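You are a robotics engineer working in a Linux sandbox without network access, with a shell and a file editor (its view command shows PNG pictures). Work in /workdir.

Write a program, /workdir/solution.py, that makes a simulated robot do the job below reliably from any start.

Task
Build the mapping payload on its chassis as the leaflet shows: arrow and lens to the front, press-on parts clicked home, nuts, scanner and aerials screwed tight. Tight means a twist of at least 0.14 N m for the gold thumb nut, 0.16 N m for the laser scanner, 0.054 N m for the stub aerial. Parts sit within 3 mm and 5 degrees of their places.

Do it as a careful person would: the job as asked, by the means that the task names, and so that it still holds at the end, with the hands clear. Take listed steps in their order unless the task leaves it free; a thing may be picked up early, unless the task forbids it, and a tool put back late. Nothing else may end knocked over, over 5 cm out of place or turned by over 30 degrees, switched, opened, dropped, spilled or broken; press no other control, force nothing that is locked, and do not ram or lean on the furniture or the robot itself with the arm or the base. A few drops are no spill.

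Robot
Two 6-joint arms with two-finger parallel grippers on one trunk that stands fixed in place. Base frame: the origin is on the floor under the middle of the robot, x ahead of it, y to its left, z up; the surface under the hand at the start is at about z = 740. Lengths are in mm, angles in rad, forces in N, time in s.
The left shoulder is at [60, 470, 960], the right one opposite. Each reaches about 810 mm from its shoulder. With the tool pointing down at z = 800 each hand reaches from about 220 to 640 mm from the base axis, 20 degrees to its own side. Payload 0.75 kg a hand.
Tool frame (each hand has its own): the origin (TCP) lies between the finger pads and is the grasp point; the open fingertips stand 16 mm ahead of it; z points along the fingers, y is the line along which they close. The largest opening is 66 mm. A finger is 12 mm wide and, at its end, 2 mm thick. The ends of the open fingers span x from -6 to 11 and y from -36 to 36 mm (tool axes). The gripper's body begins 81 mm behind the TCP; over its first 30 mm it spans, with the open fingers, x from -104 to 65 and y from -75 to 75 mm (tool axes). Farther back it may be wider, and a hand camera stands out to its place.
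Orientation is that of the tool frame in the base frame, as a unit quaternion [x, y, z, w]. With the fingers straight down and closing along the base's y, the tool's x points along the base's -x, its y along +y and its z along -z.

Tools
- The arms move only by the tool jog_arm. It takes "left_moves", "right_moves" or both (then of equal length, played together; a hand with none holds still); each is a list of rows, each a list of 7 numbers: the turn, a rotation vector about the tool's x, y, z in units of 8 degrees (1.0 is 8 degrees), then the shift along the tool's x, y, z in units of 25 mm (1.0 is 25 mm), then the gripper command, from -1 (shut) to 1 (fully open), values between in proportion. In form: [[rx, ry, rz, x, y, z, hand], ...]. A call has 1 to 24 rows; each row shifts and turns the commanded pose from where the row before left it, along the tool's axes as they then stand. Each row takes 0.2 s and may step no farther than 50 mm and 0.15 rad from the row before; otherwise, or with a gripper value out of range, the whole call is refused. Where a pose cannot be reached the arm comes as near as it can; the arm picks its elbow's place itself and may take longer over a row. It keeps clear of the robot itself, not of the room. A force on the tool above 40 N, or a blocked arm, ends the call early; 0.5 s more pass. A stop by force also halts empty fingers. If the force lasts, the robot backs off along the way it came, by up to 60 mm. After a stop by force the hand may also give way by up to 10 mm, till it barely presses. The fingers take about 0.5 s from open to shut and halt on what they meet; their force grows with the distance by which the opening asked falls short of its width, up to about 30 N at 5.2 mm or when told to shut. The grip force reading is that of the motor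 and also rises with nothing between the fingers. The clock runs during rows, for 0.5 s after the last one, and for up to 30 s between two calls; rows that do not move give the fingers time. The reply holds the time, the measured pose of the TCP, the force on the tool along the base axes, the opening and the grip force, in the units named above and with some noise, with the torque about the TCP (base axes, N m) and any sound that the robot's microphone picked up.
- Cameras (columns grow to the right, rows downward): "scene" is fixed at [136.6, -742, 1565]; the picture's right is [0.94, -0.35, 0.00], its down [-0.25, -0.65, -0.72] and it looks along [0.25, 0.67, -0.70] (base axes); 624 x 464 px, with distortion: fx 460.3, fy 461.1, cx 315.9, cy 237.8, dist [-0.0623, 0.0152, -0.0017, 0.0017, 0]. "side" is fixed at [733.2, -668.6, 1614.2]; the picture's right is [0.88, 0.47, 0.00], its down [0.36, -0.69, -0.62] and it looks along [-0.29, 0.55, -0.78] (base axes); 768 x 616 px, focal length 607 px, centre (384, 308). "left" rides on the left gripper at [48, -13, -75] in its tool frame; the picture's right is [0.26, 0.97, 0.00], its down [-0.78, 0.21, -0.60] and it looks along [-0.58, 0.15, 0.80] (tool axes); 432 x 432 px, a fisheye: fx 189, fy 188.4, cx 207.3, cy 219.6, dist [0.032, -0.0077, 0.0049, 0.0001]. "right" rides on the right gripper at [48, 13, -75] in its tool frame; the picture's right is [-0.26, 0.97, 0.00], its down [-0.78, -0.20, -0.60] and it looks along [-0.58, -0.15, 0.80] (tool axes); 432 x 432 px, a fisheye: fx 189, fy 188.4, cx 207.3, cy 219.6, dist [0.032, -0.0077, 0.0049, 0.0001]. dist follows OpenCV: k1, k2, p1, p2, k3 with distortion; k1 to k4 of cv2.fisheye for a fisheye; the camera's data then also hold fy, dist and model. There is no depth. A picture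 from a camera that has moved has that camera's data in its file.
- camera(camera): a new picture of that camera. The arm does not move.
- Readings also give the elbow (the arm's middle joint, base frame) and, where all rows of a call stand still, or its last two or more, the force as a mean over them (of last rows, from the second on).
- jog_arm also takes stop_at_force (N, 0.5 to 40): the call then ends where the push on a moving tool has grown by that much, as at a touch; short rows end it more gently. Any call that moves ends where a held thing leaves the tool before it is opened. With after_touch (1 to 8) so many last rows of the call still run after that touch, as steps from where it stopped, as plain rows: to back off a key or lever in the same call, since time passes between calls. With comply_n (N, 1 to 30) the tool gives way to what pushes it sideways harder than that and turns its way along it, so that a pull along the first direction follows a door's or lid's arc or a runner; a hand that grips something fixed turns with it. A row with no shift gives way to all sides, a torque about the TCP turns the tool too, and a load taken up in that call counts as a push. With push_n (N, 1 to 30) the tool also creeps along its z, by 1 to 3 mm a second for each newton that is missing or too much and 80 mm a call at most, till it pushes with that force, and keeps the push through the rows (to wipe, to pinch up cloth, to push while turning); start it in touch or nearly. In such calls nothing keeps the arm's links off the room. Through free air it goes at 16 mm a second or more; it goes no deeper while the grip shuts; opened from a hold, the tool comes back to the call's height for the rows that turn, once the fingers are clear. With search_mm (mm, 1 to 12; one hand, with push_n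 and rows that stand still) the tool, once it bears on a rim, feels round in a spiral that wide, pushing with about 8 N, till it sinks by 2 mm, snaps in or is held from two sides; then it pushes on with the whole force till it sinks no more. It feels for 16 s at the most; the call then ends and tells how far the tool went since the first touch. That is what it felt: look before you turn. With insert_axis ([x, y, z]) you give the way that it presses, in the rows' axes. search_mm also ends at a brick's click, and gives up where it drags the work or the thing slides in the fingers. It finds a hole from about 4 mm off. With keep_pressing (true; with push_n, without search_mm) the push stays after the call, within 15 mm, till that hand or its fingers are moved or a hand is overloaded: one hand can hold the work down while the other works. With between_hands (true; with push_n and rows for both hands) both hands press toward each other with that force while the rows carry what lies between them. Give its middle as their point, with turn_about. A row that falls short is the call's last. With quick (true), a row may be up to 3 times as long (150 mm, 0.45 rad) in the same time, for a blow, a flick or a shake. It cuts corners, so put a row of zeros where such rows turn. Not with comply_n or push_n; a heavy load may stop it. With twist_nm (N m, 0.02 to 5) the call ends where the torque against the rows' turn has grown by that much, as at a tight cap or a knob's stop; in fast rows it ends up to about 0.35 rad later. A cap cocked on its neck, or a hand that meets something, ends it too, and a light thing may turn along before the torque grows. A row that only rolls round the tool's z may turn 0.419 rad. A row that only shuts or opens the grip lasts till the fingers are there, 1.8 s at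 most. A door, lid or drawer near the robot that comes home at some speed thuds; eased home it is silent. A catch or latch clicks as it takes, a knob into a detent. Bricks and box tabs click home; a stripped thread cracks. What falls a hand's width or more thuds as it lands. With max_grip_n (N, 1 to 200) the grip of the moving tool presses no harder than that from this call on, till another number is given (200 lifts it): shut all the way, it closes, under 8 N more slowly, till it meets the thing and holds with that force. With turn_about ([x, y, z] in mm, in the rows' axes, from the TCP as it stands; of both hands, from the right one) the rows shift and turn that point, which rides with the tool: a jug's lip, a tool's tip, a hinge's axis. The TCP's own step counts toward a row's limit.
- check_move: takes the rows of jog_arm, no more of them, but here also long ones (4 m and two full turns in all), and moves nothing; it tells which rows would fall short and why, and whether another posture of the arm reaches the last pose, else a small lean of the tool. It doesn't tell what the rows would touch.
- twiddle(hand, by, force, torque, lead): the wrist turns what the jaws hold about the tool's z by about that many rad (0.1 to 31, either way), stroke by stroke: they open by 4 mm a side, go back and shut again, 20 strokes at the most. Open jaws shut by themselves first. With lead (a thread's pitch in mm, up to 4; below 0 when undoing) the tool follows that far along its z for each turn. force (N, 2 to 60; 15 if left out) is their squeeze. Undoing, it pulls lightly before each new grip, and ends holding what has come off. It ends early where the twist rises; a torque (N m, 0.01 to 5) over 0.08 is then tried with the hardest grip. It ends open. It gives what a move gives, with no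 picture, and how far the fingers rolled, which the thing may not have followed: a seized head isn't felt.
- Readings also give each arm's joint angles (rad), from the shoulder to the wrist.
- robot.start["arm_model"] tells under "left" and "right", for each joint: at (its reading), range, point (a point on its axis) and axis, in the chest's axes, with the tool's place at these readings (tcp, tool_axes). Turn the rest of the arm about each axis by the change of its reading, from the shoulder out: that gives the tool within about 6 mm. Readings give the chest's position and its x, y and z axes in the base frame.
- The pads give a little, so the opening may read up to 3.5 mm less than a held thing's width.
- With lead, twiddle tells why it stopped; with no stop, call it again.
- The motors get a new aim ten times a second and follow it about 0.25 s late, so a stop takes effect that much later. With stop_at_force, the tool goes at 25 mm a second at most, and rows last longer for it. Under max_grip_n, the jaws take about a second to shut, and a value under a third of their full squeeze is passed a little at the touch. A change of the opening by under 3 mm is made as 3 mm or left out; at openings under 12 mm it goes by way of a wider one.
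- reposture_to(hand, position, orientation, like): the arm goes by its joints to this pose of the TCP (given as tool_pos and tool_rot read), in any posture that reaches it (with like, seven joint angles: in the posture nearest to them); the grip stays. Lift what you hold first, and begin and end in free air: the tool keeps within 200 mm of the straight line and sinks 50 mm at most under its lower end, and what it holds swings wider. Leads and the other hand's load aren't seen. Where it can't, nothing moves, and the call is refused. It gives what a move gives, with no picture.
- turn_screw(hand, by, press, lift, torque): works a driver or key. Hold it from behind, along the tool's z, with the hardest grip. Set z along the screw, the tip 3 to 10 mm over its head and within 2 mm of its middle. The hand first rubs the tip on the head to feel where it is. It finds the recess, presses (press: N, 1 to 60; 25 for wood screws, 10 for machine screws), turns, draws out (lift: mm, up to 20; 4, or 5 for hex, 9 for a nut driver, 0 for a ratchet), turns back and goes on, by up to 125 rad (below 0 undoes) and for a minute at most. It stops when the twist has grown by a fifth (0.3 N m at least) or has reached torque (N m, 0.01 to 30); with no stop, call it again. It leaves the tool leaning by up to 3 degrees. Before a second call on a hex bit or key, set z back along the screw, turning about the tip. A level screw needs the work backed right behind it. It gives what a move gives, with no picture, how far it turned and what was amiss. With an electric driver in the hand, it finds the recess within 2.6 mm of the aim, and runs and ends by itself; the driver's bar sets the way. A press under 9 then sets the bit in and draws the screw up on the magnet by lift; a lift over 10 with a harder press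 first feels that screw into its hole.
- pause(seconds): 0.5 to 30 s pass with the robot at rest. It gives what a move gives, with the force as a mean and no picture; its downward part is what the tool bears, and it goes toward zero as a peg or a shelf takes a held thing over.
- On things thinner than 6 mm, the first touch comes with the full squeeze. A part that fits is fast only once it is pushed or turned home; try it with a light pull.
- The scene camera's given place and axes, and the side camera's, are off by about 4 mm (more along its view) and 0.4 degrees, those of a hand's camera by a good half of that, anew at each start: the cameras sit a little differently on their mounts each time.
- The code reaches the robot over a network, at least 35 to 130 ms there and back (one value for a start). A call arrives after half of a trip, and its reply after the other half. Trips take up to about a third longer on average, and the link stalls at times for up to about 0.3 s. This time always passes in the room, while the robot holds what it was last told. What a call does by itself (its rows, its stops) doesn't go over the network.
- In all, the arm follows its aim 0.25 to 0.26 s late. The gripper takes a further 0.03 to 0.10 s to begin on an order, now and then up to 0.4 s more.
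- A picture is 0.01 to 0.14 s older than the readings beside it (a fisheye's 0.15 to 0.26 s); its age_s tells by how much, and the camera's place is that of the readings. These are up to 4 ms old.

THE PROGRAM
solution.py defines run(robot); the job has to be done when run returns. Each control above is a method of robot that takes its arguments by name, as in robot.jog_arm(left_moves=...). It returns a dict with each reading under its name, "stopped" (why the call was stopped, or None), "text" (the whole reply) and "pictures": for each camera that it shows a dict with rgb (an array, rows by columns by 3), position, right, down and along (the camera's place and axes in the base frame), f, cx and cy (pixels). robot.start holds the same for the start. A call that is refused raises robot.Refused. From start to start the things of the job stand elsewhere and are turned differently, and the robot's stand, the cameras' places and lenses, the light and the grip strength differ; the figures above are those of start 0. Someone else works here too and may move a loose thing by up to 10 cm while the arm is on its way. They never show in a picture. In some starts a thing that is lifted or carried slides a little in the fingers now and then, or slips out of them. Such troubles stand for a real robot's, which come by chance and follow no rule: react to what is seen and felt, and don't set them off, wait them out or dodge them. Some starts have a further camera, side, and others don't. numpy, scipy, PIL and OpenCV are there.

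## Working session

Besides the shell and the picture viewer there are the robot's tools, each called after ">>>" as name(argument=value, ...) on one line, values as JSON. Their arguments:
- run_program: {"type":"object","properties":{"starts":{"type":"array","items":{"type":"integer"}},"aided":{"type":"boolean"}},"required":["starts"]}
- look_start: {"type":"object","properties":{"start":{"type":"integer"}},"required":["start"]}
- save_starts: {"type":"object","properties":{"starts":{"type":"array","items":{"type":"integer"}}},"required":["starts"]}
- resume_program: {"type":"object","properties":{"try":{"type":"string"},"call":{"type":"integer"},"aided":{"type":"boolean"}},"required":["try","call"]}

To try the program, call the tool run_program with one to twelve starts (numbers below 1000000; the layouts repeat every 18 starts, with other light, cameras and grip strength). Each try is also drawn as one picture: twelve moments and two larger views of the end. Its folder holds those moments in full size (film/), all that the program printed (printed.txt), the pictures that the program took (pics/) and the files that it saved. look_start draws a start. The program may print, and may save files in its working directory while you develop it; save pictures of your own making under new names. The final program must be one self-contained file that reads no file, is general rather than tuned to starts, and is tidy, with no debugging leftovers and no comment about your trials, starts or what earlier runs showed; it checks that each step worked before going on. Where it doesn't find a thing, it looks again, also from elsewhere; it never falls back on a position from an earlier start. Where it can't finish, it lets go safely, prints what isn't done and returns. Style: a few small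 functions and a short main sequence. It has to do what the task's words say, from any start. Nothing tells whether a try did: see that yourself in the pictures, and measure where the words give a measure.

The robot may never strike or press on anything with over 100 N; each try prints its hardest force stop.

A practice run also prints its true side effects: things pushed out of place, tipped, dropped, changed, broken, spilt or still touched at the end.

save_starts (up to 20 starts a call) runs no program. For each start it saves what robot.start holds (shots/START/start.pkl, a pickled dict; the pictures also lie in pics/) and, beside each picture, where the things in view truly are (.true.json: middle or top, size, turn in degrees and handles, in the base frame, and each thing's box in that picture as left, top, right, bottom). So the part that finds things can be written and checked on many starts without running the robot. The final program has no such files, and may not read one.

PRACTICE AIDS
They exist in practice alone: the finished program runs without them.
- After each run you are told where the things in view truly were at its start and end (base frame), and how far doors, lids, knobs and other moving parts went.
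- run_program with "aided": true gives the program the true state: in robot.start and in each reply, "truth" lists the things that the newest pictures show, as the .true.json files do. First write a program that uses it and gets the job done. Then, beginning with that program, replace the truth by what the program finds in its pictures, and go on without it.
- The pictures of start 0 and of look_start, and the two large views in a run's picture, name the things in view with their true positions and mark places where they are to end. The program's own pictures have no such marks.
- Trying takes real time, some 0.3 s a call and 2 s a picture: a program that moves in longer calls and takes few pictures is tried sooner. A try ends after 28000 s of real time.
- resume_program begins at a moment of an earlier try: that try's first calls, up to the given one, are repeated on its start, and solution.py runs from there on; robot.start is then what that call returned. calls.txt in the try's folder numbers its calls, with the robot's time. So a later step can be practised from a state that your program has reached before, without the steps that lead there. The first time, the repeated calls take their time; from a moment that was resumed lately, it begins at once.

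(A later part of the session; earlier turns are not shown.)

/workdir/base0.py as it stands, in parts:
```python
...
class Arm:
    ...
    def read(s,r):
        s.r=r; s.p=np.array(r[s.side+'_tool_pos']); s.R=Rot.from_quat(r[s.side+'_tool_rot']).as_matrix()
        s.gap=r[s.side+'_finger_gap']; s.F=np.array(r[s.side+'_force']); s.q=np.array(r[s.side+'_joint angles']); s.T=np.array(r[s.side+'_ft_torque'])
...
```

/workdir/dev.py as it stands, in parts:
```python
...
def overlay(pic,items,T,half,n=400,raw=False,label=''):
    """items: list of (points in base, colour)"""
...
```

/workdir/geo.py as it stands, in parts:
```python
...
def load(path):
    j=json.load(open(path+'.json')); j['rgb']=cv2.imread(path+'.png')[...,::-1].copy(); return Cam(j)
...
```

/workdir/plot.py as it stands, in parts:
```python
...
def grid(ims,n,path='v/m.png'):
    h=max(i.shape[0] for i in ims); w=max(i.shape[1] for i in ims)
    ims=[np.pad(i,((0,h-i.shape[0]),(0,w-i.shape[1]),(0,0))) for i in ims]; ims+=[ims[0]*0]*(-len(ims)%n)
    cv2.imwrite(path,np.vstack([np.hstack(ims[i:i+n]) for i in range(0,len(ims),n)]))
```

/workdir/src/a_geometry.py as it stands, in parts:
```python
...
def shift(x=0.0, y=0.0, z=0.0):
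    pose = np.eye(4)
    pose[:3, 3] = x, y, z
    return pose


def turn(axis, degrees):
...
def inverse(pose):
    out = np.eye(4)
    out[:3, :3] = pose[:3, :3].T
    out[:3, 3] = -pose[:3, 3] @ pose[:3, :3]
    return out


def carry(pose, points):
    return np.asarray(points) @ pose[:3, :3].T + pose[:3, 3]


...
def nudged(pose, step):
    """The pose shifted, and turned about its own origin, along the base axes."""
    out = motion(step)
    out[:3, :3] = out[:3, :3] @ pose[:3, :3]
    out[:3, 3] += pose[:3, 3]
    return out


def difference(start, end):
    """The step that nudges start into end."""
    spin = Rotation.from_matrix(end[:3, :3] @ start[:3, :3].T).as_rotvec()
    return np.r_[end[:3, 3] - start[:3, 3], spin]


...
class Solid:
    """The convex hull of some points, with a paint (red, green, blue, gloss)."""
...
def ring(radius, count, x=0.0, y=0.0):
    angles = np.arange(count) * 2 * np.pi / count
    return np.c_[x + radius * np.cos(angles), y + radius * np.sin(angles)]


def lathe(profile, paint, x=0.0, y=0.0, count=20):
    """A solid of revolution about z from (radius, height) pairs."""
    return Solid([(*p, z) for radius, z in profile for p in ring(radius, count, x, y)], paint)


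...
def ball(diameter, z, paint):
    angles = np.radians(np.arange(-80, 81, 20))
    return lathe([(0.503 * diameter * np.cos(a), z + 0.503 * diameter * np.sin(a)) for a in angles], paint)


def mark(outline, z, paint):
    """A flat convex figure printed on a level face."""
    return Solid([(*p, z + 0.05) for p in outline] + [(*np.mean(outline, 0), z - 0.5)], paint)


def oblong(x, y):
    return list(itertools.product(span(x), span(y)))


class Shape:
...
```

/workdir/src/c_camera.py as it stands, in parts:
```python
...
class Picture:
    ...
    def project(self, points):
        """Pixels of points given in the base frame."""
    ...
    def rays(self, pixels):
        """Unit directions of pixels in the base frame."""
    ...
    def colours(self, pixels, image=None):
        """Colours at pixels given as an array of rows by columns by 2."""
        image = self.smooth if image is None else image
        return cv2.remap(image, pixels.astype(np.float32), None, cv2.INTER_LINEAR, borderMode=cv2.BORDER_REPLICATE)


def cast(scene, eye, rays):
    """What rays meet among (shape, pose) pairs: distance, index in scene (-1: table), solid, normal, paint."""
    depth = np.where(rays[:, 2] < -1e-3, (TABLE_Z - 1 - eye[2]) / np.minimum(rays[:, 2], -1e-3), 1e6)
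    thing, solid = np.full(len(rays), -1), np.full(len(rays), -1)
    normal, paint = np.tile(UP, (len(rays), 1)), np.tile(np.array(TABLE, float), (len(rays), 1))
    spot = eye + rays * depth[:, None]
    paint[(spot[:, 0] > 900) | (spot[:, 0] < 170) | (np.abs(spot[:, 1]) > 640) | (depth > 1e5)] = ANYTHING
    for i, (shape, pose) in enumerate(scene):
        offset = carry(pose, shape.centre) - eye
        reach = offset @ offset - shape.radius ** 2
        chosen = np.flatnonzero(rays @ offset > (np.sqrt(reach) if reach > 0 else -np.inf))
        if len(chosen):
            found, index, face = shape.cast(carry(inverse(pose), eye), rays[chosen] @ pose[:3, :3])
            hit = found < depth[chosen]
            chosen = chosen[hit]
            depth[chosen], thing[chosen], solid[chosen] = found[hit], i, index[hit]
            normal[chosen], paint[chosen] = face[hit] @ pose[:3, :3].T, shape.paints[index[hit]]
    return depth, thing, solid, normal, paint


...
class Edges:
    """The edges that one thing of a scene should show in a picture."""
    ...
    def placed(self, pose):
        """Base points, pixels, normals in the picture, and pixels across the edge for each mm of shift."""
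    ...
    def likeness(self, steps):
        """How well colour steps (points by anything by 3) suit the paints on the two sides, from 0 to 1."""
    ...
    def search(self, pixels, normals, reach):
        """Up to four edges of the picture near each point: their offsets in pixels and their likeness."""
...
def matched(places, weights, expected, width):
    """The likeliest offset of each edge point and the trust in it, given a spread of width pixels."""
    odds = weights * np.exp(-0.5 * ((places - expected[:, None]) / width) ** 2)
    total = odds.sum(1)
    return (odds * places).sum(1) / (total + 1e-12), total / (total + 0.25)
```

```bash
cd /workdir; cat > pm.py <<'E'
"""parametric models for measuring"""
from dev import *
GREY=(112,115,110,.35); STEEL=(150,152,150,.6); BLACK=(42,45,42,.4); WHITE=(215,222,210,.2); GOLD=(150,130,55,.45); RED=(165,50,46,.3)
DARKRED=(105,24,22,.5); BLUE=(52,88,165,.25); NAVY=(55,68,80,.3); ORANGE=(205,120,75,.25); PCB=(48,72,55,.4); WOOD=(125,108,68,.25); YELLOW=(190,165,80,.3); BEIGE=(200,200,165,.25); HOLE=(25,25,22,.5)
PM={}
def model(**P):
    def deco(f):
        PM[f.__name__]=(f,P); return f
    return deco
def pocket(cx,cy,x,y,z0,h,t,lx,ly,paint,flare=0,fh=0):
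    out=[]
    for s in (-1,1):
        out.append(box(tuple(sorted((cx+s*x/2,cx+s*(x/2+t)))),(cy-ly/2,cy+ly/2),(z0,z0+h),paint))
        out.append(box((cx-lx/2,cx+lx/2),tuple(sorted((cy+s*y/2,cy+s*(y/2+t)))),(z0,z0+h),paint))
    return out
@model(zt=22,th=3,x0=-69,x1=68,y1=122,bx0=-81,bx1=75,by=134,bz=4,pz=5,pd=4,gx=58,gy=62,gh=4,gd=11.5,gs=6,gz=11,sx=-55,sw=13,sl=35,st=2.5,sh=12,slx=13,sly=35,
       px=-57,py=113,pdia=6.5,h1=30,h2=55,tz=6,td=3.5,s0=44,s1=-53,sy=80,sd=5)
def chassis(p):
    z=p.zt
    return Shape(box((p.x0,p.x1),2*p.y1,(z-p.th,z),GREY),box((p.bx0,p.bx1),2*p.by,(0,p.bz),STEEL),
      [rod(p.pd,(z,z+p.pz),STEEL,x,y,10) for x in (-19,19) for y in (-96,96)],
      [rod(p.gd,(z,z+p.gh),GOLD,p.gx,y,12) for y in (-p.gy,p.gy)],[rod(p.gs,(z+p.gh,z+p.gz),GOLD,p.gx,y,12) for y in (-p.gy,p.gy)],
      pocket(p.sx,0,p.sw,p.sl,z,p.sh,p.st,p.slx,p.sly,RED),
      [rod(p.pdia,(z,z+h),BLACK,p.px,y,12) for y,h in ((p.py,p.h1),(-p.py,p.h2))],
      [rod(p.td,(z+h,z+h+p.tz),STEEL,p.px,y,10) for y,h in ((p.py,p.h1),(-p.py,p.h2))],
      [mark(ring(p.sd/2,10,x,y),z,STEEL) for x in (p.s0,p.s1) for y in (-p.sy,p.sy)])
@model(t=3,sy=54,sd=5,sh=63,by=36.5,bt=2,bl=29,bh=5,cx=24,ct=2,cl=18,ch=5,yx=15,yw=5,yl=46,hd=7.5,oy=76,ox=0,ow=23,ol=21,ot=2,oh=5,olx=16,oly=14,wy=-76,wx=0,ww=25,wl=23,wlx=18,wly=16)
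def deck(p):
    t=p.t
    return Shape(box(58,212,(0,t),STEEL),[rod(p.sd,(t,p.sh),STEEL,0,y,12) for y in (-p.sy,p.sy)],
      pocket(0,0,2*p.cx-p.ct,2*p.by-p.bt,t,p.bh,p.bt,p.bl,p.cl,BLACK),mark(oblong((p.yx-p.yw/2,p.yx+p.yw/2),p.yl),t,YELLOW),
      [mark(ring(p.hd/2,12,x,y),t,ANYTHING) for x in (-19,19) for y in (-96,96)],
      pocket(p.ox,p.oy,p.ow,p.ol,t,p.oh,p.ot,p.olx,p.oly,ORANGE),pocket(p.wx,p.wy,p.ww,p.wl,t,p.oh,p.ot,p.wlx,p.wly,WHITE))
@model(t=7,cw=22,ch=2,ky=26,kx=28,kw=9,kh=2,pd=3.5,pz=17,ex=18.5,ey=30,ew=4.5,el=6,eh=1)
def board(p):
    t=p.t
    return Shape(box(45,70,(0,t),PCB),box(p.cw,p.cw,(t,t+p.ch),WHITE),[box(p.kx,(y-p.kw/2,y+p.kw/2),(t,t+p.kh),BLACK) for y in (-p.ky,p.ky)],
      [rod(p.pd,(t+p.kh,p.pz),STEEL,0,y,10) for y in (-p.ky,p.ky)],
      [mark(oblong((x-p.ew/2,x+p.ew/2),(y*p.ey-p.el/2,y*p.ey+p.el/2)),t+p.eh,BEIGE) for x in (-p.ex,p.ex) for y in (-1,-1/3,1/3,1)])
@model(t=2.5,fx=39,fy=40,fh=13,hy=26,hd=5,tw=41,tt=1.5,tl=7,to=14.5,th=18,X=46)
def sink(p):
    return Shape(box(p.X,62,(0,p.t),DARKRED),box(p.fx,p.fy,(p.t,p.fh),DARKRED),[mark(ring(p.hd/2,10,0,y),p.t,ANYTHING) for y in (-p.hy,p.hy)],
       [box((p.tw/2,p.tw/2+p.tt),(o-p.tl/2,o+p.tl/2),(p.t,p.th),DARKRED).at(turn('z',a)) for o in (-p.to,p.to) for a in (0,90,180,270)])
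@model(h=11.5,hd=13,hz=12,c=1)
def fan(p):
    o=[(sx*a,sy*b) for sx in(-1,1) for sy in (-1,1) for a,b in ((20,20-p.c),(20-p.c,20))]
    return Shape(Solid([(*q,z) for q in o for z in (0,p.h)],BLACK),mark(ring(p.hd/2,16),p.hz,WHITE))
@model(a0=-8.5,a1=-1,a2=7,aw=5.5,sw=2.2,X=22,Z=20)
def sensor(p):
    return Shape(box(p.X,20,(0,p.Z),ORANGE),mark([(p.a0,0),(p.a1,p.aw),(p.a1,-p.aw)],p.Z,WHITE),mark(oblong((p.a1,p.a2),2*p.sw),p.Z,WHITE))
@model(X=24,lz=19,ld=16,l1=12,l2=16,fd=18,Y=22)
def camera(p):
    T=shift(-p.X/2,0,p.lz)@turn('y',-90)
    return Shape(box(p.X,p.Y,(0,30),WHITE),rod(p.ld,(0,p.l1),BLACK).at(T),rod(p.fd,(p.l1,p.l2),BLACK).at(T))
@model(z0=42,z1=46,ly=54,ld=13,sd=9,sz=54,hd=6,X=48)
def bridge(p):
    return Shape(box(p.X,132,(p.z0,p.z1),NAVY),[rod(p.ld,(0,p.z0),NAVY,0,y) for y in (-p.ly,p.ly)],rod(p.sd,(p.z1,p.sz),STEEL),[mark(ring(p.hd/2,10,0,y),p.z1,HOLE) for y in (-p.ly,p.ly)])
@model(z0=3,cd=11,hd=5,Z=13)
def nut(p):
    return Shape(rod(20,(p.z0,p.Z),GOLD,count=24),rod(p.cd,(0,p.z0),GOLD),mark(ring(p.hd/2,10),p.Z,HOLE))
@model(z0=16,z1=40,z2=50,md=51,td=56,cd=52,Z=52)
def scanner(p):
    return Shape(rod(56,(0,p.z0),STEEL,count=36),rod(p.md,(p.z0,p.z1),HOLE,count=36),lathe([(p.td/2,p.z1),(p.td/2,p.z2),(p.cd/2,p.Z)],(80,84,81,.35),count=36))
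@model(l0=24,l1=40,lw=28,X=12,Z=44)
def drive(p):
    return Shape(box(p.X,34,(0,p.Z),RED),mark(oblong((p.l0,p.l1),p.lw),p.X/2,WHITE).at(turn('y',-90)))
@model(fd=14,f0=2.5,f1=14,f2=16,nd=6.5,Z=22,bz=8,hd=4.5,fe=14)
def damper(p):
    return Shape(rod(p.fd,(0,p.f0),BLUE),ball(16,p.bz,BLUE),rod(p.fe,(p.f1,p.f2),BLUE),rod(p.nd,(p.f2,p.Z),BLUE,count=12),mark(ring(p.hd/2,10),0,HOLE).at(turn('x',180)))
@model(gd=13,gz=8,d1=13,z1=36,z2=40,d2=10,d3=9,z3=75,d4=5,Z=78)
def aerial(p):
    return Shape(rod(p.gd,(0,p.gz),GOLD,count=12),lathe([(p.d1/2,p.gz),(p.d1/2,p.z1),(p.d2/2,p.z2)],BLACK,count=12),lathe([(p.d2/2,p.z2),(p.d3/2,p.z3),(p.d4/2,p.Z)],BLACK,count=12))
@model(d=16,z=13,nd=9,nz=6)
def marker(p):
    return Shape(ball(p.d,p.z,(190,195,185,.25)),rod(p.nd,(0,p.nz),BLACK))
import types
def params(name):
    P=dict(PM[name][1])
    if os.path.exists(f'/workdir/dims/{name}.json'): P.update({k:v for k,v in json.load(open(f'/workdir/dims/{name}.json')).items() if k in P})
    return P
def build(name,P=None): return PM[name][0](types.SimpleNamespace(**(P or params(name))))
FING=Shape([Solid([(x,s*y,z) for x,y,z in [(-8,31,18),(13,31,18),(-8,38,18),(13,38,18),(-24,31,-50),(28,31,-50),(-24,80,-55),(28,80,-55),(-24,31,-82),(28,31,-82)]],BLACK) for s in (-1,1)])
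def handpose(r,side):
    T=shift(*r[side+'_tool_pos']); T[:3,:3]=Rotation.from_quat(r[side+'_tool_rot']).as_matrix(); return T
def coarse(pic,scene,i,steps,blur=1.5,most=120):
    e=Edges(pic,scene,i,most); T=scene[i][1]
    if len(e.points)<8: return None,0
    P,px,n,g=e.placed(T); G=cv2.GaussianBlur(pic.rgb,(0,0),blur); gy,gx=np.gradient(G,axis=(0,1))
    Q=P[:,None]+steps[None,:,:3]+np.cross(steps[None,:,3:],(P-T[:3,3])[:,None]); uv=pic.project(Q)
    st=(pic.colours(uv,gx)*n[:,None,:1]+pic.colours(uv,gy)*n[:,None,1:])*2.5*np.hypot(blur,1)
    sc=e.likeness(st).mean(0); return sc,len(P)
def refine(pic,scene,i,T0,C,sched=((6,(3,2,1.4)),(3,(1.4,1,.7)),(2,(.7,.5,.5))),most=350):
    shape,T=scene[i]; W=np.linalg.inv(C); q=0
    for reach,widths in sched:
        scene[i]=(shape,T); e=Edges(pic,scene,i,most)
        if len(e.points)<8: return T,0,None
        P,px,n,g=e.placed(T); pl,w=e.search(px,n,reach); J=np.c_[g,np.cross(P-T[:3,3],g)]; d=np.zeros(6); d0=difference(T,T0)
        for wd in widths:
          for _ in range(2):
            s,t=matched(pl,w,J@d,wd); k=t/max(wd,.5)**2/3; d=np.linalg.solve((J.T*k)@J+W,(J.T*k)@s+W@d0)
        T=nudged(T,d); q=t.mean()
    scene[i]=(shape,T); return T,q,(e,J,s-J@d,t,g)
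rng=np.random.default_rng(0)
def find(pic,others,shape,T0,C,n=1500,starts=3):
    L=np.linalg.cholesky(C); steps=rng.normal(size=(n,6))@L.T; sc,_=coarse(pic,others+[(shape,T0)],len(others),steps,2.)
    if sc is None: return T0,0,None
    out=[refine(pic,others+[(shape,nudged(T0,steps[k]))],len(others),T0,C,most=200) for k in np.argsort(-sc)[:starts]]
    return max(out,key=lambda o:o[1])
def fitdims(name,obs,C,iters=5,fixed=(),sig=2.):
    """obs: dicts with pic, others, T0, T"""
    P=params(name); keys=[k for k in P if k not in fixed]; P0=dict(PM[name][1])
    for it in range(iters):
        sh=build(name,P); dV=np.stack([(build(name,{**P,k:P[k]+.01}).points-sh.points)/.01 for k in keys],-1)
        H=np.eye(len(keys))/sig**2; b=np.array([P0[k]-P[k] for k in keys])/sig**2; W=np.linalg.inv(C); wd=max(.6,1.6-.3*it)
        for o in obs:
            o['T'],o['q'],x=refine(o['pic'],o['others']+[(sh,o['T'])],len(o['others']),o['T0'],C,sched=((4,(max(wd,1.2),wd)),),most=600)
            if x is None or o['q']<.15: continue
            e,J,r,t,g=x; ea=sh.edges[e.edge]; d=dV[ea[:,0]]*(1-e.along[:,None,None])+dV[ea[:,1]]*e.along[:,None,None]
            K=np.einsum('ij,ijk->ik',g@o['T'][:3,:3],d); k=t/wd**2/3; A=np.linalg.inv((J.T*k)@J+W); B=(K.T*k)@J
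            H+=(K.T*k)@K-B@A@B.T; b+=(K.T*k)@r-B@A@((J.T*k)@r+W@difference(o['T'],o['T0'])); o['e']=e; o['t']=t
        d=np.linalg.solve(H,b)*1.5
        for k,v in zip(keys,d): P[k]=float(P[k]+np.clip(v,-1.5,1.5))
    sd=np.sqrt(np.diag(np.linalg.inv(H))); os.makedirs('/workdir/dims',exist_ok=True); json.dump(P,open(f'/workdir/dims/{name}.json','w'))
    print(name,'n',len(obs),'q %.2f'%np.median([o['q'] for o in obs]),' '.join(f'{k}={P[k]:.1f}'+('?' if s>.25 else '') for k,s in zip(keys,sd)))
def view(o,name,half,n=300):
    sh=build(name); e=Edges(o['pic'],o['others']+[(sh,o['T'])],len(o['others']),400); P,px,nn,g=e.placed(o['T'])
    if not len(P): return overlay(o['pic'],[],carry(o['T'],sh.centre),half,n)
    s,t=matched(*e.search(px,nn,2),np.zeros(len(P)),.7)
    return overlay(o['pic'],[(P[t>.4],(0,255,255)),(P[t<=.4],(255,0,255))],carry(o['T'],sh.centre),half,n,label=f"{o.get('id','')} {o['q']:.2f}")
E
cat > fitall.py <<'E'
from pm import *
NAMES={'sensor deck':'deck','red heat sink':'sink','orange motion sensor':'sensor','blue bridge':'bridge','blue damper':'damper','computer board':'board','small fan':'fan','white camera':'camera','gold thumb nut':'nut','laser scanner':'scanner','red data drive':'drive','stub aerial':'aerial'}
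def collect(name):
    obs=[]; sh=build(name); idx=-1
    for s in (17,10):
        log,th=pickle.load(open(f'runs/007_start{s}/log.pkl','rb'))
        for l in log:
            idx+=1
            if NAMES.get(l['name'],'chassis')!=name: continue
            pic=Picture(l['pic']); others=[(FING,handpose(l['r'],l['side']))]
            if name=='chassis': Ts=[shift(560,-50 if s==17 else 0,740)]; C=np.diag([7,7,5,.015,.015,.025])**2
            else:
                t=[t for t in th if np.allclose(t['centre'],l['c'])][0]; C=np.diag([7,7,4,.025,.025,.04])**2
                Rs=[turn('z',t['yaw']+90)]
                if t['tilt']==90: Rs=[turn('z',t['yaw']+a)@b for a in (0,90,180,270) for b in {'damper':[turn('y',90)],'drive':[turn('y',90)],'camera':[turn('x',90),turn('x',-90)]}[name]]
                if name=='deck' and t['tilt']>0: Rs=[Rs[0]@turn('x',a) for a in (-t['tilt'],t['tilt'])]
                Ts=[shift(*t['centre'])@R@shift(*-sh.centre) for R in Rs]
            res=[find(pic,others,sh,T,C,starts=2) for T in Ts]; k=int(np.argmax([r[1] for r in res]))
            obs.append(dict(id=idx,pic=pic,others=others,T0=Ts[k],T=res[k][0],q=res[k][1],l=l,k=k,start=s))
    return obs,C
if __name__=='__main__':
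    ims=[]
    for name in sys.argv[1:]:
        t0=time.time(); obs,C=collect(name); t1=time.time()-t0
        med=np.median([o['q'] for o in obs]); good=[o for o in obs if o['q']>.75*med]
        fitdims(name,good,C); print('  k',[o['k'] for o in obs] if any(o['k'] for o in obs) else '','%.0fs'%t1,len(good),'of',len(obs))
        pickle.dump([{k:v for k,v in o.items() if k in('id','T','T0','q','start')} for o in good],open(f'dims/{name}.pkl','wb'))
        ims+=[view(good[j],name,build(name).radius*1.15,300) for j in np.linspace(0,len(good)-1,6).astype(int)]
    grid(ims,6)
E
python3 fitall.py sensor camera damper drive
```

```text
Traceback (most recent call last):
  File "/workdir/fitall.py", line 24, in <module>
    t0=time.time(); obs,C=collect(name); t1=time.time()-t0
                          ~~~~~~~^^^^^^
  File "/workdir/fitall.py", line 10, in collect
    pic=Picture(l['pic']); others=[(FING,handpose(l['r'],l['side']))]
                                         ~~~~~~~~^^^^^^^^^^^^^^^^^^
  File "/workdir/pm.py", line 84, in handpose
    T=shift(*r[side+'_tool_pos']); T[:3,:3]=Rotation.from_quat(r[side+'_tool_rot']).as_matrix(); return T
             ~^^^^^^^^^^^^^^^^^^
KeyError: 'left_tool_pos'
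```

View /workdir/v/m.png

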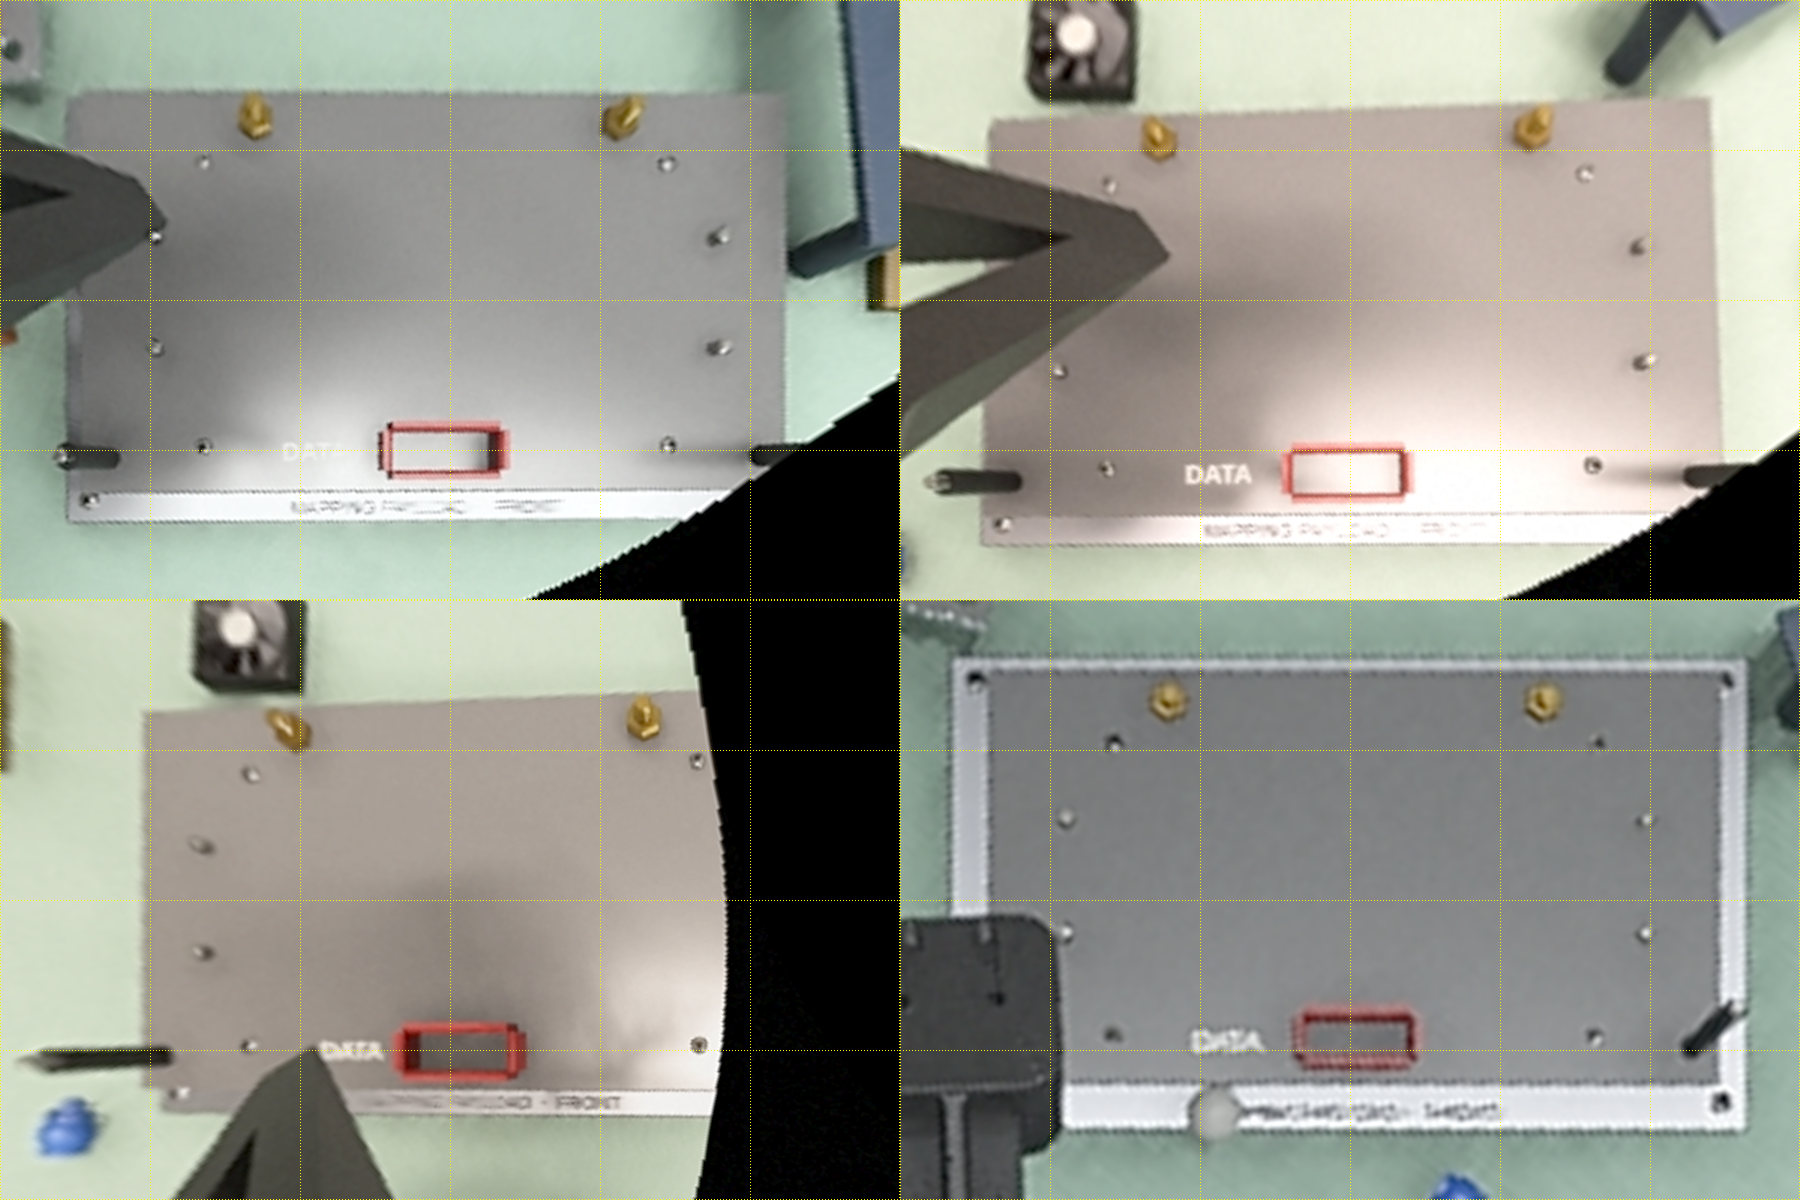

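```bash
cd /workdir; python3 - <<'E'
from pm import *
np.set_printoptions(precision=4)
for side in ('left','right'):
    Ms=[]
    for s in range(18):
        d=pickle.load(open(f'shots/{s}/start.pkl','rb')); Ms.append(inverse(handpose(d,side))@Picture(d['pictures'][side]).pose)
    Ms=np.array(Ms); print(Ms.mean(0)[:3].round(4).tolist(),Ms.std(0).max(0))
    np.save(f'dims_mount_{side}.npy',Ms.mean(0))
print(pickle.load(open(f'runs/007_start17/log.pkl','rb'))[0][0]['r'])
E
python3 - <<'E'
s=open('/workdir/pm.py').read()
s=s.replace("def coarse(","MOUNTS={s:np.load(f'/workdir/dims_mount_{s}.npy') for s in ('left','right')}\ndef coarse(")
open('/workdir/pm.py','w').write(s)
s=open('/workdir/fitall.py').read()
s=s.replace("handpose(l['r'],l['side'])","pic.pose@inverse(MOUNTS[l['side']])")
open('/workdir/fitall.py','w').write(s)
E
python3 fitall.py sensor camera damper drive
```

```text
[[0.256, -0.7756, -0.577, 47.7227], [0.9667, 0.2055, 0.1527, -12.5834], [0.0001, -0.5968, 0.8024, -74.6074]] [0.0012 0.0009 0.0013 0.4624]
[[-0.2564, -0.7754, -0.577, 47.6285], [0.9666, -0.2055, -0.1534, 12.5912], [0.0004, -0.5971, 0.8022, -74.691]] [0.0011 0.0012 0.001  0.3186]
{'stopped': None, 'taken': ''}
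sensor n 11 q 0.68 a0=-8.4? a1=0.2 a2=7.4 aw=6.1 sw=2.2 X=21.7 Z=19.1?
  k  1s 11 of 11
camera n 10 q 0.68 X=24.1 lz=19.0 ld=17.4 l1=9.3 l2=16.3 fd=18.7 Y=20.6?
  k [5, 5, 5, 5, 5, 5, 5, 5, 5, 5] 3s 10 of 10
damper n 40 q 0.62 fd=13.3 f0=3.1 f1=12.7 f2=15.9 nd=6.5 Z=21.2 bz=8.0 hd=5.1? fe=13.4
  k [2, 2, 2, 2, 2, 2, 2, 2, 2, 2, 2, 2, 2, 2, 2, 2, 2, 2, 2, 2, 2, 2, 2, 2, 2, 2, 2, 2, 2, 2, 2, 2, 2, 2, 2, 2, 2, 2, 2, 2] 5s 40 of 40
drive n 11 q 0.64 l0=21.2 l1=36.9 lw=27.7 X=10.9? Z=43.9
  k [3, 1, 3, 3, 3, 3, 3, 3, 3, 3, 3] 2s 11 of 11
```

View /workdir/v/m.png

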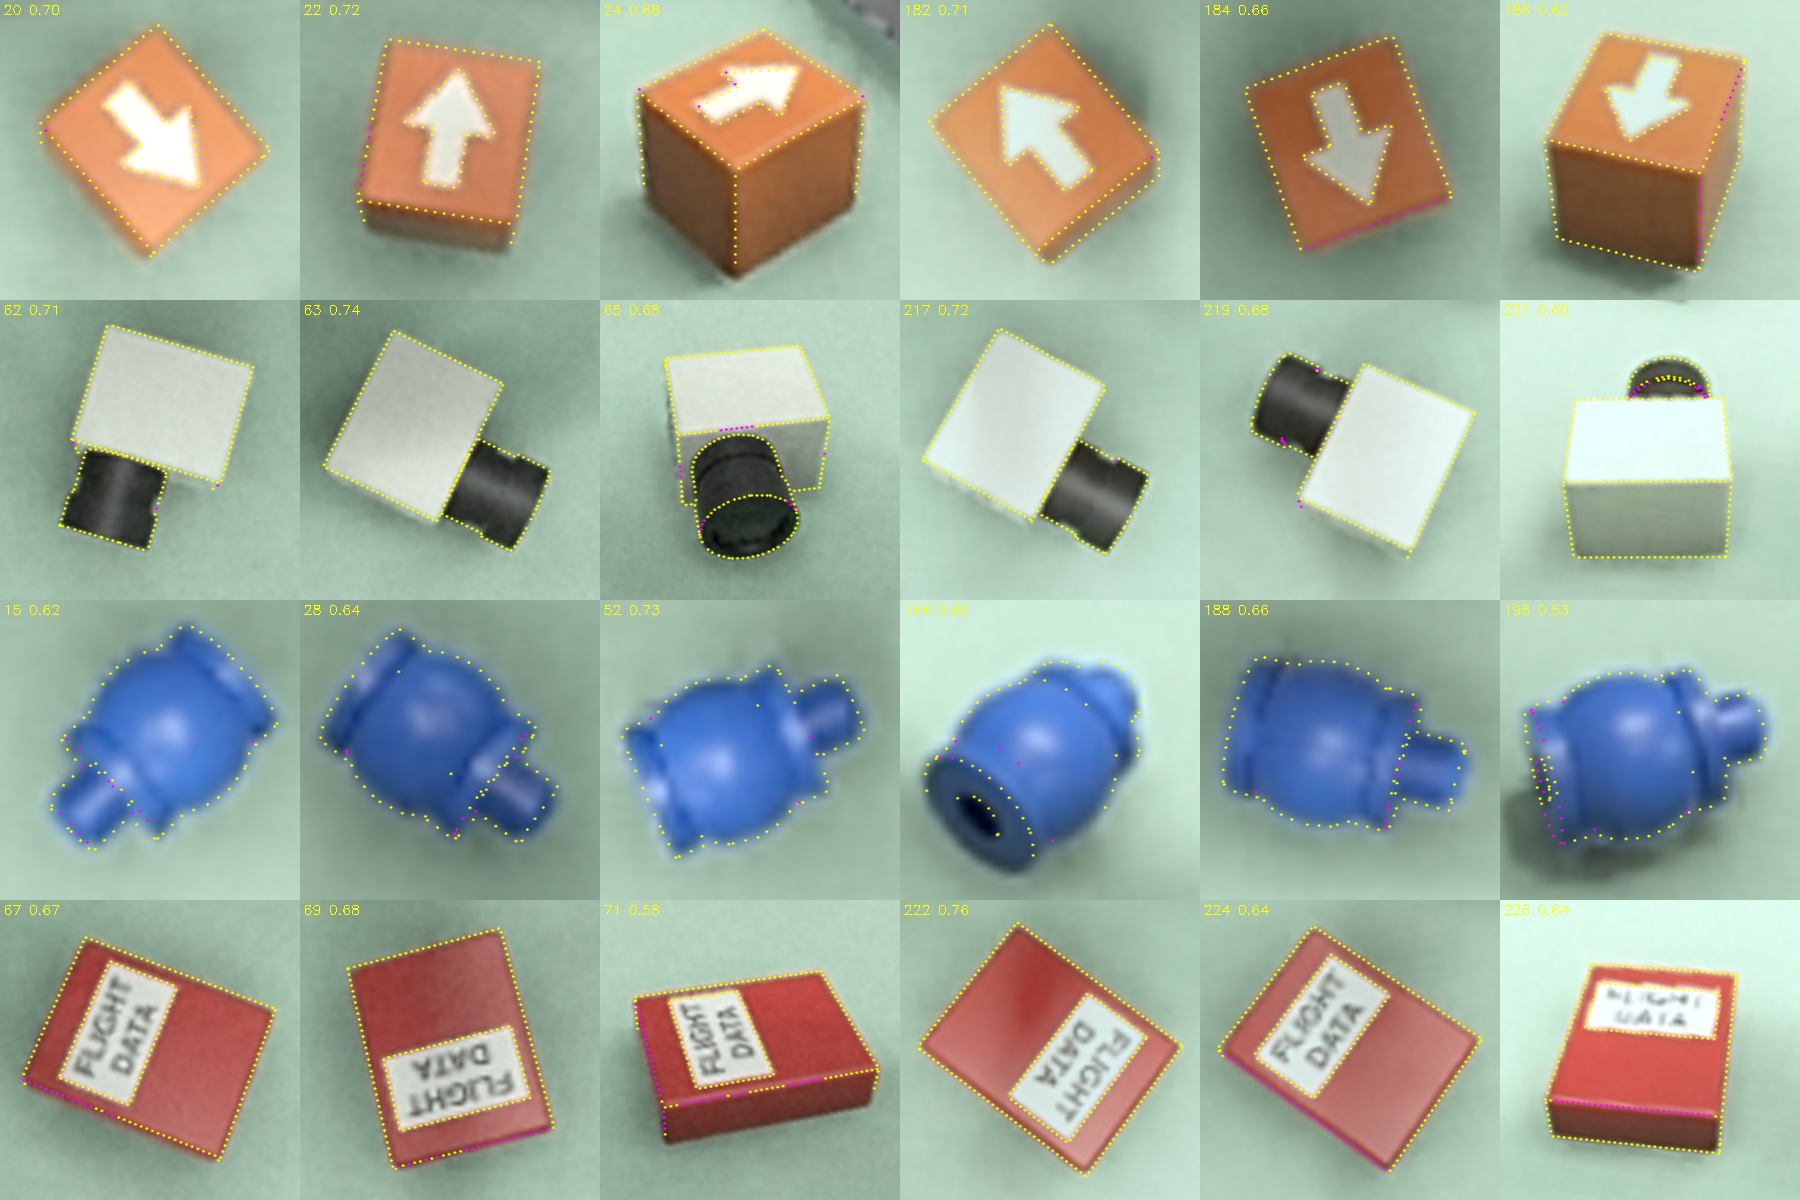

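```bash
cd /workdir; python3 - <<'E'
s=open('/workdir/src/c_camera.py').read()
old=s[s.index("    depth = np.where(rays[:, 2] < -1e-3"):s.index("    for i, (shape, pose) in enumerate(scene):")]
new='''    depth, thing, solid = np.full(len(rays), np.inf), np.full(len(rays), -1), np.full(len(rays), -1)
    normal, paint = np.tile(UP, (len(rays), 1)), np.tile(np.array(TABLE, float), (len(rays), 1))
    spot = eye + rays * ((TABLE_Z - eye[2]) / np.minimum(rays[:, 2:], -1e-3))
    paint[(spot[:, 0] > 900) | (spot[:, 0] < 170) | (np.abs(spot[:, 1]) > 640)] = ANYTHING
'''
open('/workdir/src/c_camera.py','w').write(s.replace(old,new))
E
rm dims/*; (python3 fitall.py sensor camera damper drive nut scanner aerial > /tmp/o1; cp v/m.png v/m1.png) ; python3 fitall.py board sink fan bridge; cat /tmp/o1 | grep -v '^  k'; python3 -c "
import cv2,numpy as np
a=cv2.imread('v/m.png'); b=cv2.imread('v/m1.png')[1200:]; cv2.imwrite('v/m.png',np.vstack([a,b])[:,300:])"
```

```text
board n 10 q 0.65 t=5.9 cw=23.6 ch=3.0 ky=25.9 kx=27.8 kw=9.8 kh=3.2 pd=3.1 pz=15.5 ex=17.9 ey=29.8 ew=4.1 el=6.0 eh=1.4
  k  1s 10 of 10
sink n 10 q 0.49 t=2.4 fx=39.2 fy=39.5 fh=13.3 hy=26.0 hd=4.5 tw=40.8 tt=2.4 tl=5.9 to=15.0 th=17.3 X=45.6
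  k  1s 10 of 10
fan n 8 q 0.67 h=10.5 hd=13.7 hz=10.9 c=0.8
  k  0s 8 of 8
bridge n 12 q 0.65 z0=42.2 z1=45.5 ly=56.1 ld=14.3 sd=9.4 sz=52.8 hd=5.8 X=47.7
  k  1s 12 of 12
sensor n 11 q 0.66 a0=-8.4? a1=0.2 a2=7.4 aw=6.1 sw=2.2 X=21.7 Z=19.4
camera n 10 q 0.66 X=24.1 lz=19.0 ld=17.4 l1=9.6? l2=16.3 fd=18.7 Y=20.8
damper n 40 q 0.62 fd=13.4 f0=3.2 f1=12.7 f2=15.9 nd=6.5 Z=21.1 bz=8.0 hd=5.1? fe=13.4
drive n 11 q 0.67 l0=21.3 l1=36.9 lw=27.7 X=11.1 Z=44.0
nut n 16 q 0.63 z0=3.1? cd=11.0? hd=5.3 Z=12.2?
scanner n 10 q 0.64 z0=18.3 z1=41.4? z2=48.1? md=51.4 td=54.7 cd=49.7 Z=51.0?
aerial n 10 q 0.49 gd=13.5? gz=9.2? d1=13.3 z1=38.6? z2=40.9? d2=10.3? d3=8.3 z3=75.4? d4=5.3 Z=76.9?
```

View /workdir/v/m.png

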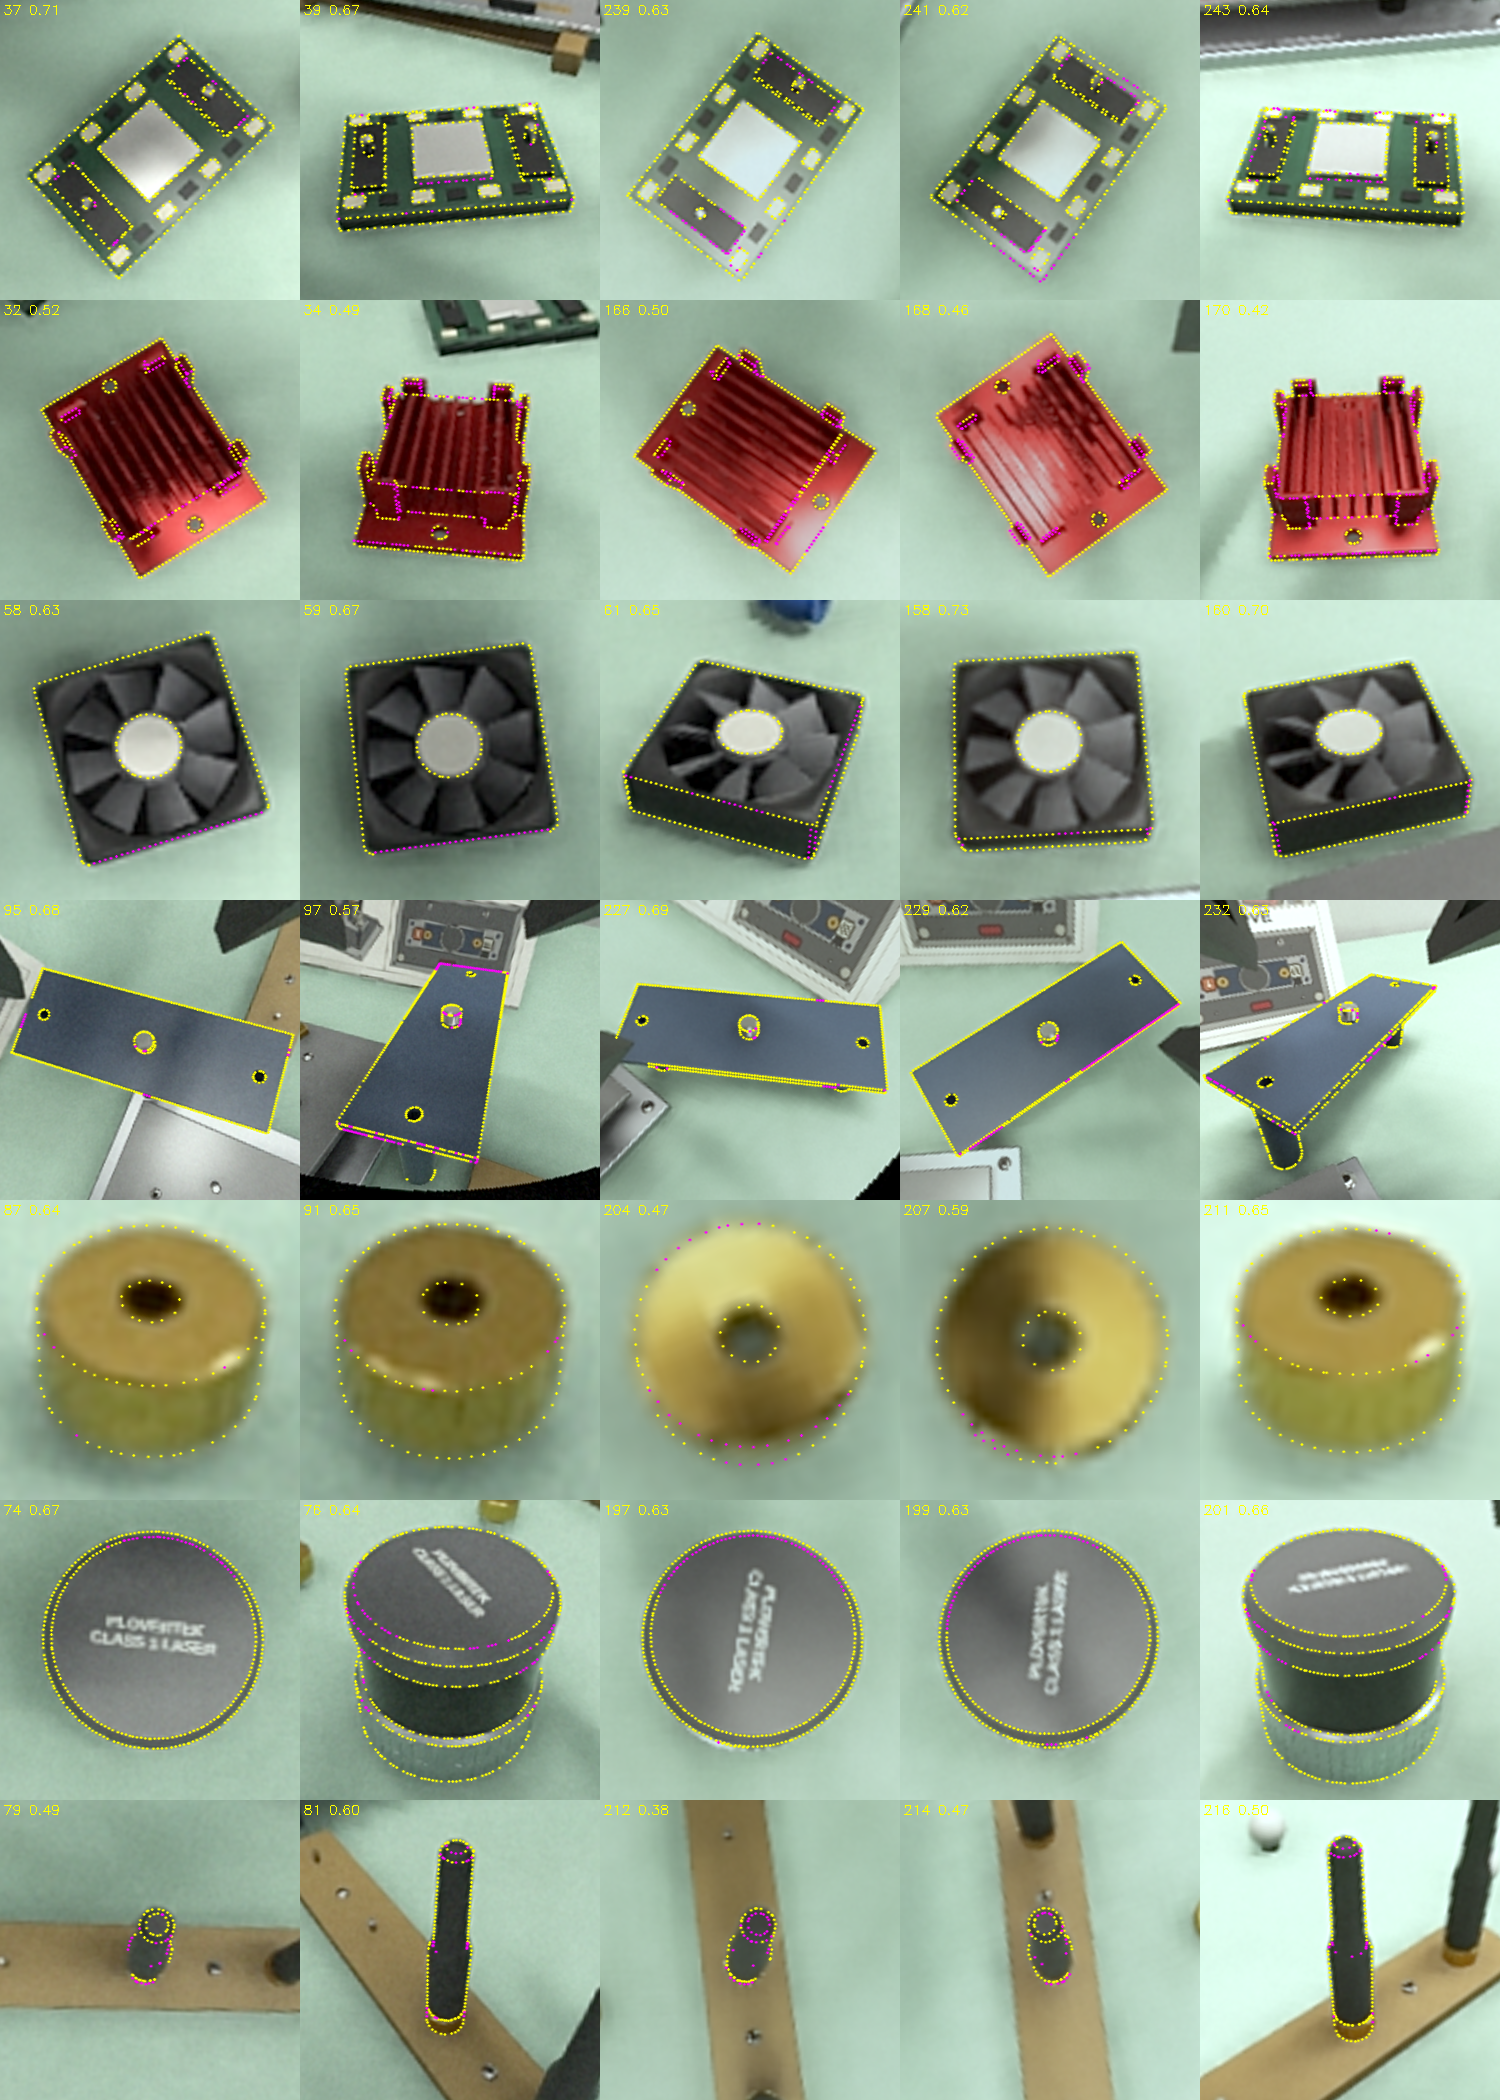

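```bash
cd /workdir; sed -i 's/@model(t=3,sy=54/@model(t=3,sy=56/' pm.py; python3 fitall.py deck chassis | grep -v "^  k \["; python3 fitall.py chassis deck >/tmp/o1; cut -c1-600 /tmp/o1 | grep -v "^  k \["; python3 - <<'E'
from fitall import *
logs=[l for s in (17,10) for l in pickle.load(open(f'runs/007_start{s}/log.pkl','rb'))[0]]
ims=[]
for name,js in (('chassis',(10,60)),('deck',(2,8))):
    obs=pickle.load(open(f'dims/{name}.pkl','rb'))
    for j in js:
        o=obs[j]; l=logs[o['id']]; o['pic']=Picture(l['pic']); o['others']=[(FING,o['pic'].pose@inverse(MOUNTS[l['side']]))]
        ims.append(view(o,name,140 if name=='chassis' else 115,800)[150:650])
grid(ims,2)
E
```

```text
deck n 12 q 0.59 t=1.3 sy=56.2 sd=4.7 sh=60.3? by=37.0 bt=2.8 bl=31.6? bh=4.8 cx=24.1? ct=2.0? cl=21.0 ch=5.0? yx=16.4 yw=4.9 yl=50.1? hd=7.8 oy=79.2 ox=-0.1 ow=22.9 ol=20.8 ot=2.5 oh=4.6 olx=17.9? oly=16.3? wy=-78.1 wx=-0.0 ww=24.9 wl=23.0 wlx=19.7? wly=18.1?
chassis n 102 q 0.59 zt=19.8? th=2.1 x0=-68.1 x1=69.3 y1=121.7 bx0=-80.1 bx1=78.6 by=134.5 bz=1.9? pz=5.0 pd=4.4 gx=58.2 gy=62.2 gh=3.7 gd=11.7 gs=6.0 gz=11.1 sx=-53.9 sw=12.8 sl=34.8 st=3.1 sh=11.7 slx=12.9 sly=34.8 px=-55.9 py=112.2 pdia=7.5 h1=33.8 h2=56.6 tz=4.2 td=3.0 s0=44.4 s1=-52.2 sy=80.1 sd=3.0
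  k  6s 102 of 103
chassis n 101 q 0.59 zt=20.7? th=1.7 x0=-68.1 x1=69.2 y1=121.7 bx0=-80.1 bx1=78.7 by=134.7 bz=2.5? pz=4.9 pd=4.4 gx=58.2 gy=62.1 gh=3.7 gd=11.7 gs=6.0 gz=11.0 sx=-53.9 sw=12.8 sl=34.8 st=3.1 sh=11.7 slx=12.9 sly=34.8 px=-55.9 py=112.2 pdia=7.5 h1=34.1 h2=58.1 tz=4.4 td=2.9 s0=44.2 s1=-52.4 sy=80.0 sd=2.6
  k  6s 101 of 103
deck n 12 q 0.58 t=0.3 sy=56.2 sd=4.8 sh=58.7? by=37.1 bt=2.8 bl=31.8? bh=4.7 cx=24.1? ct=2.0? cl=21.0 ch=5.0? yx=16.5 yw=4.9 yl=49.9? hd=7.9 oy=79.2 ox=-0.1 ow=22.8 ol=20.8 ot=2.5 oh=4.5 olx=17.9? oly=16.5? wy=-78.2 wx=-0.1 ww=25.0 wl=23.0 wlx=19.8? wly=17.9?
```

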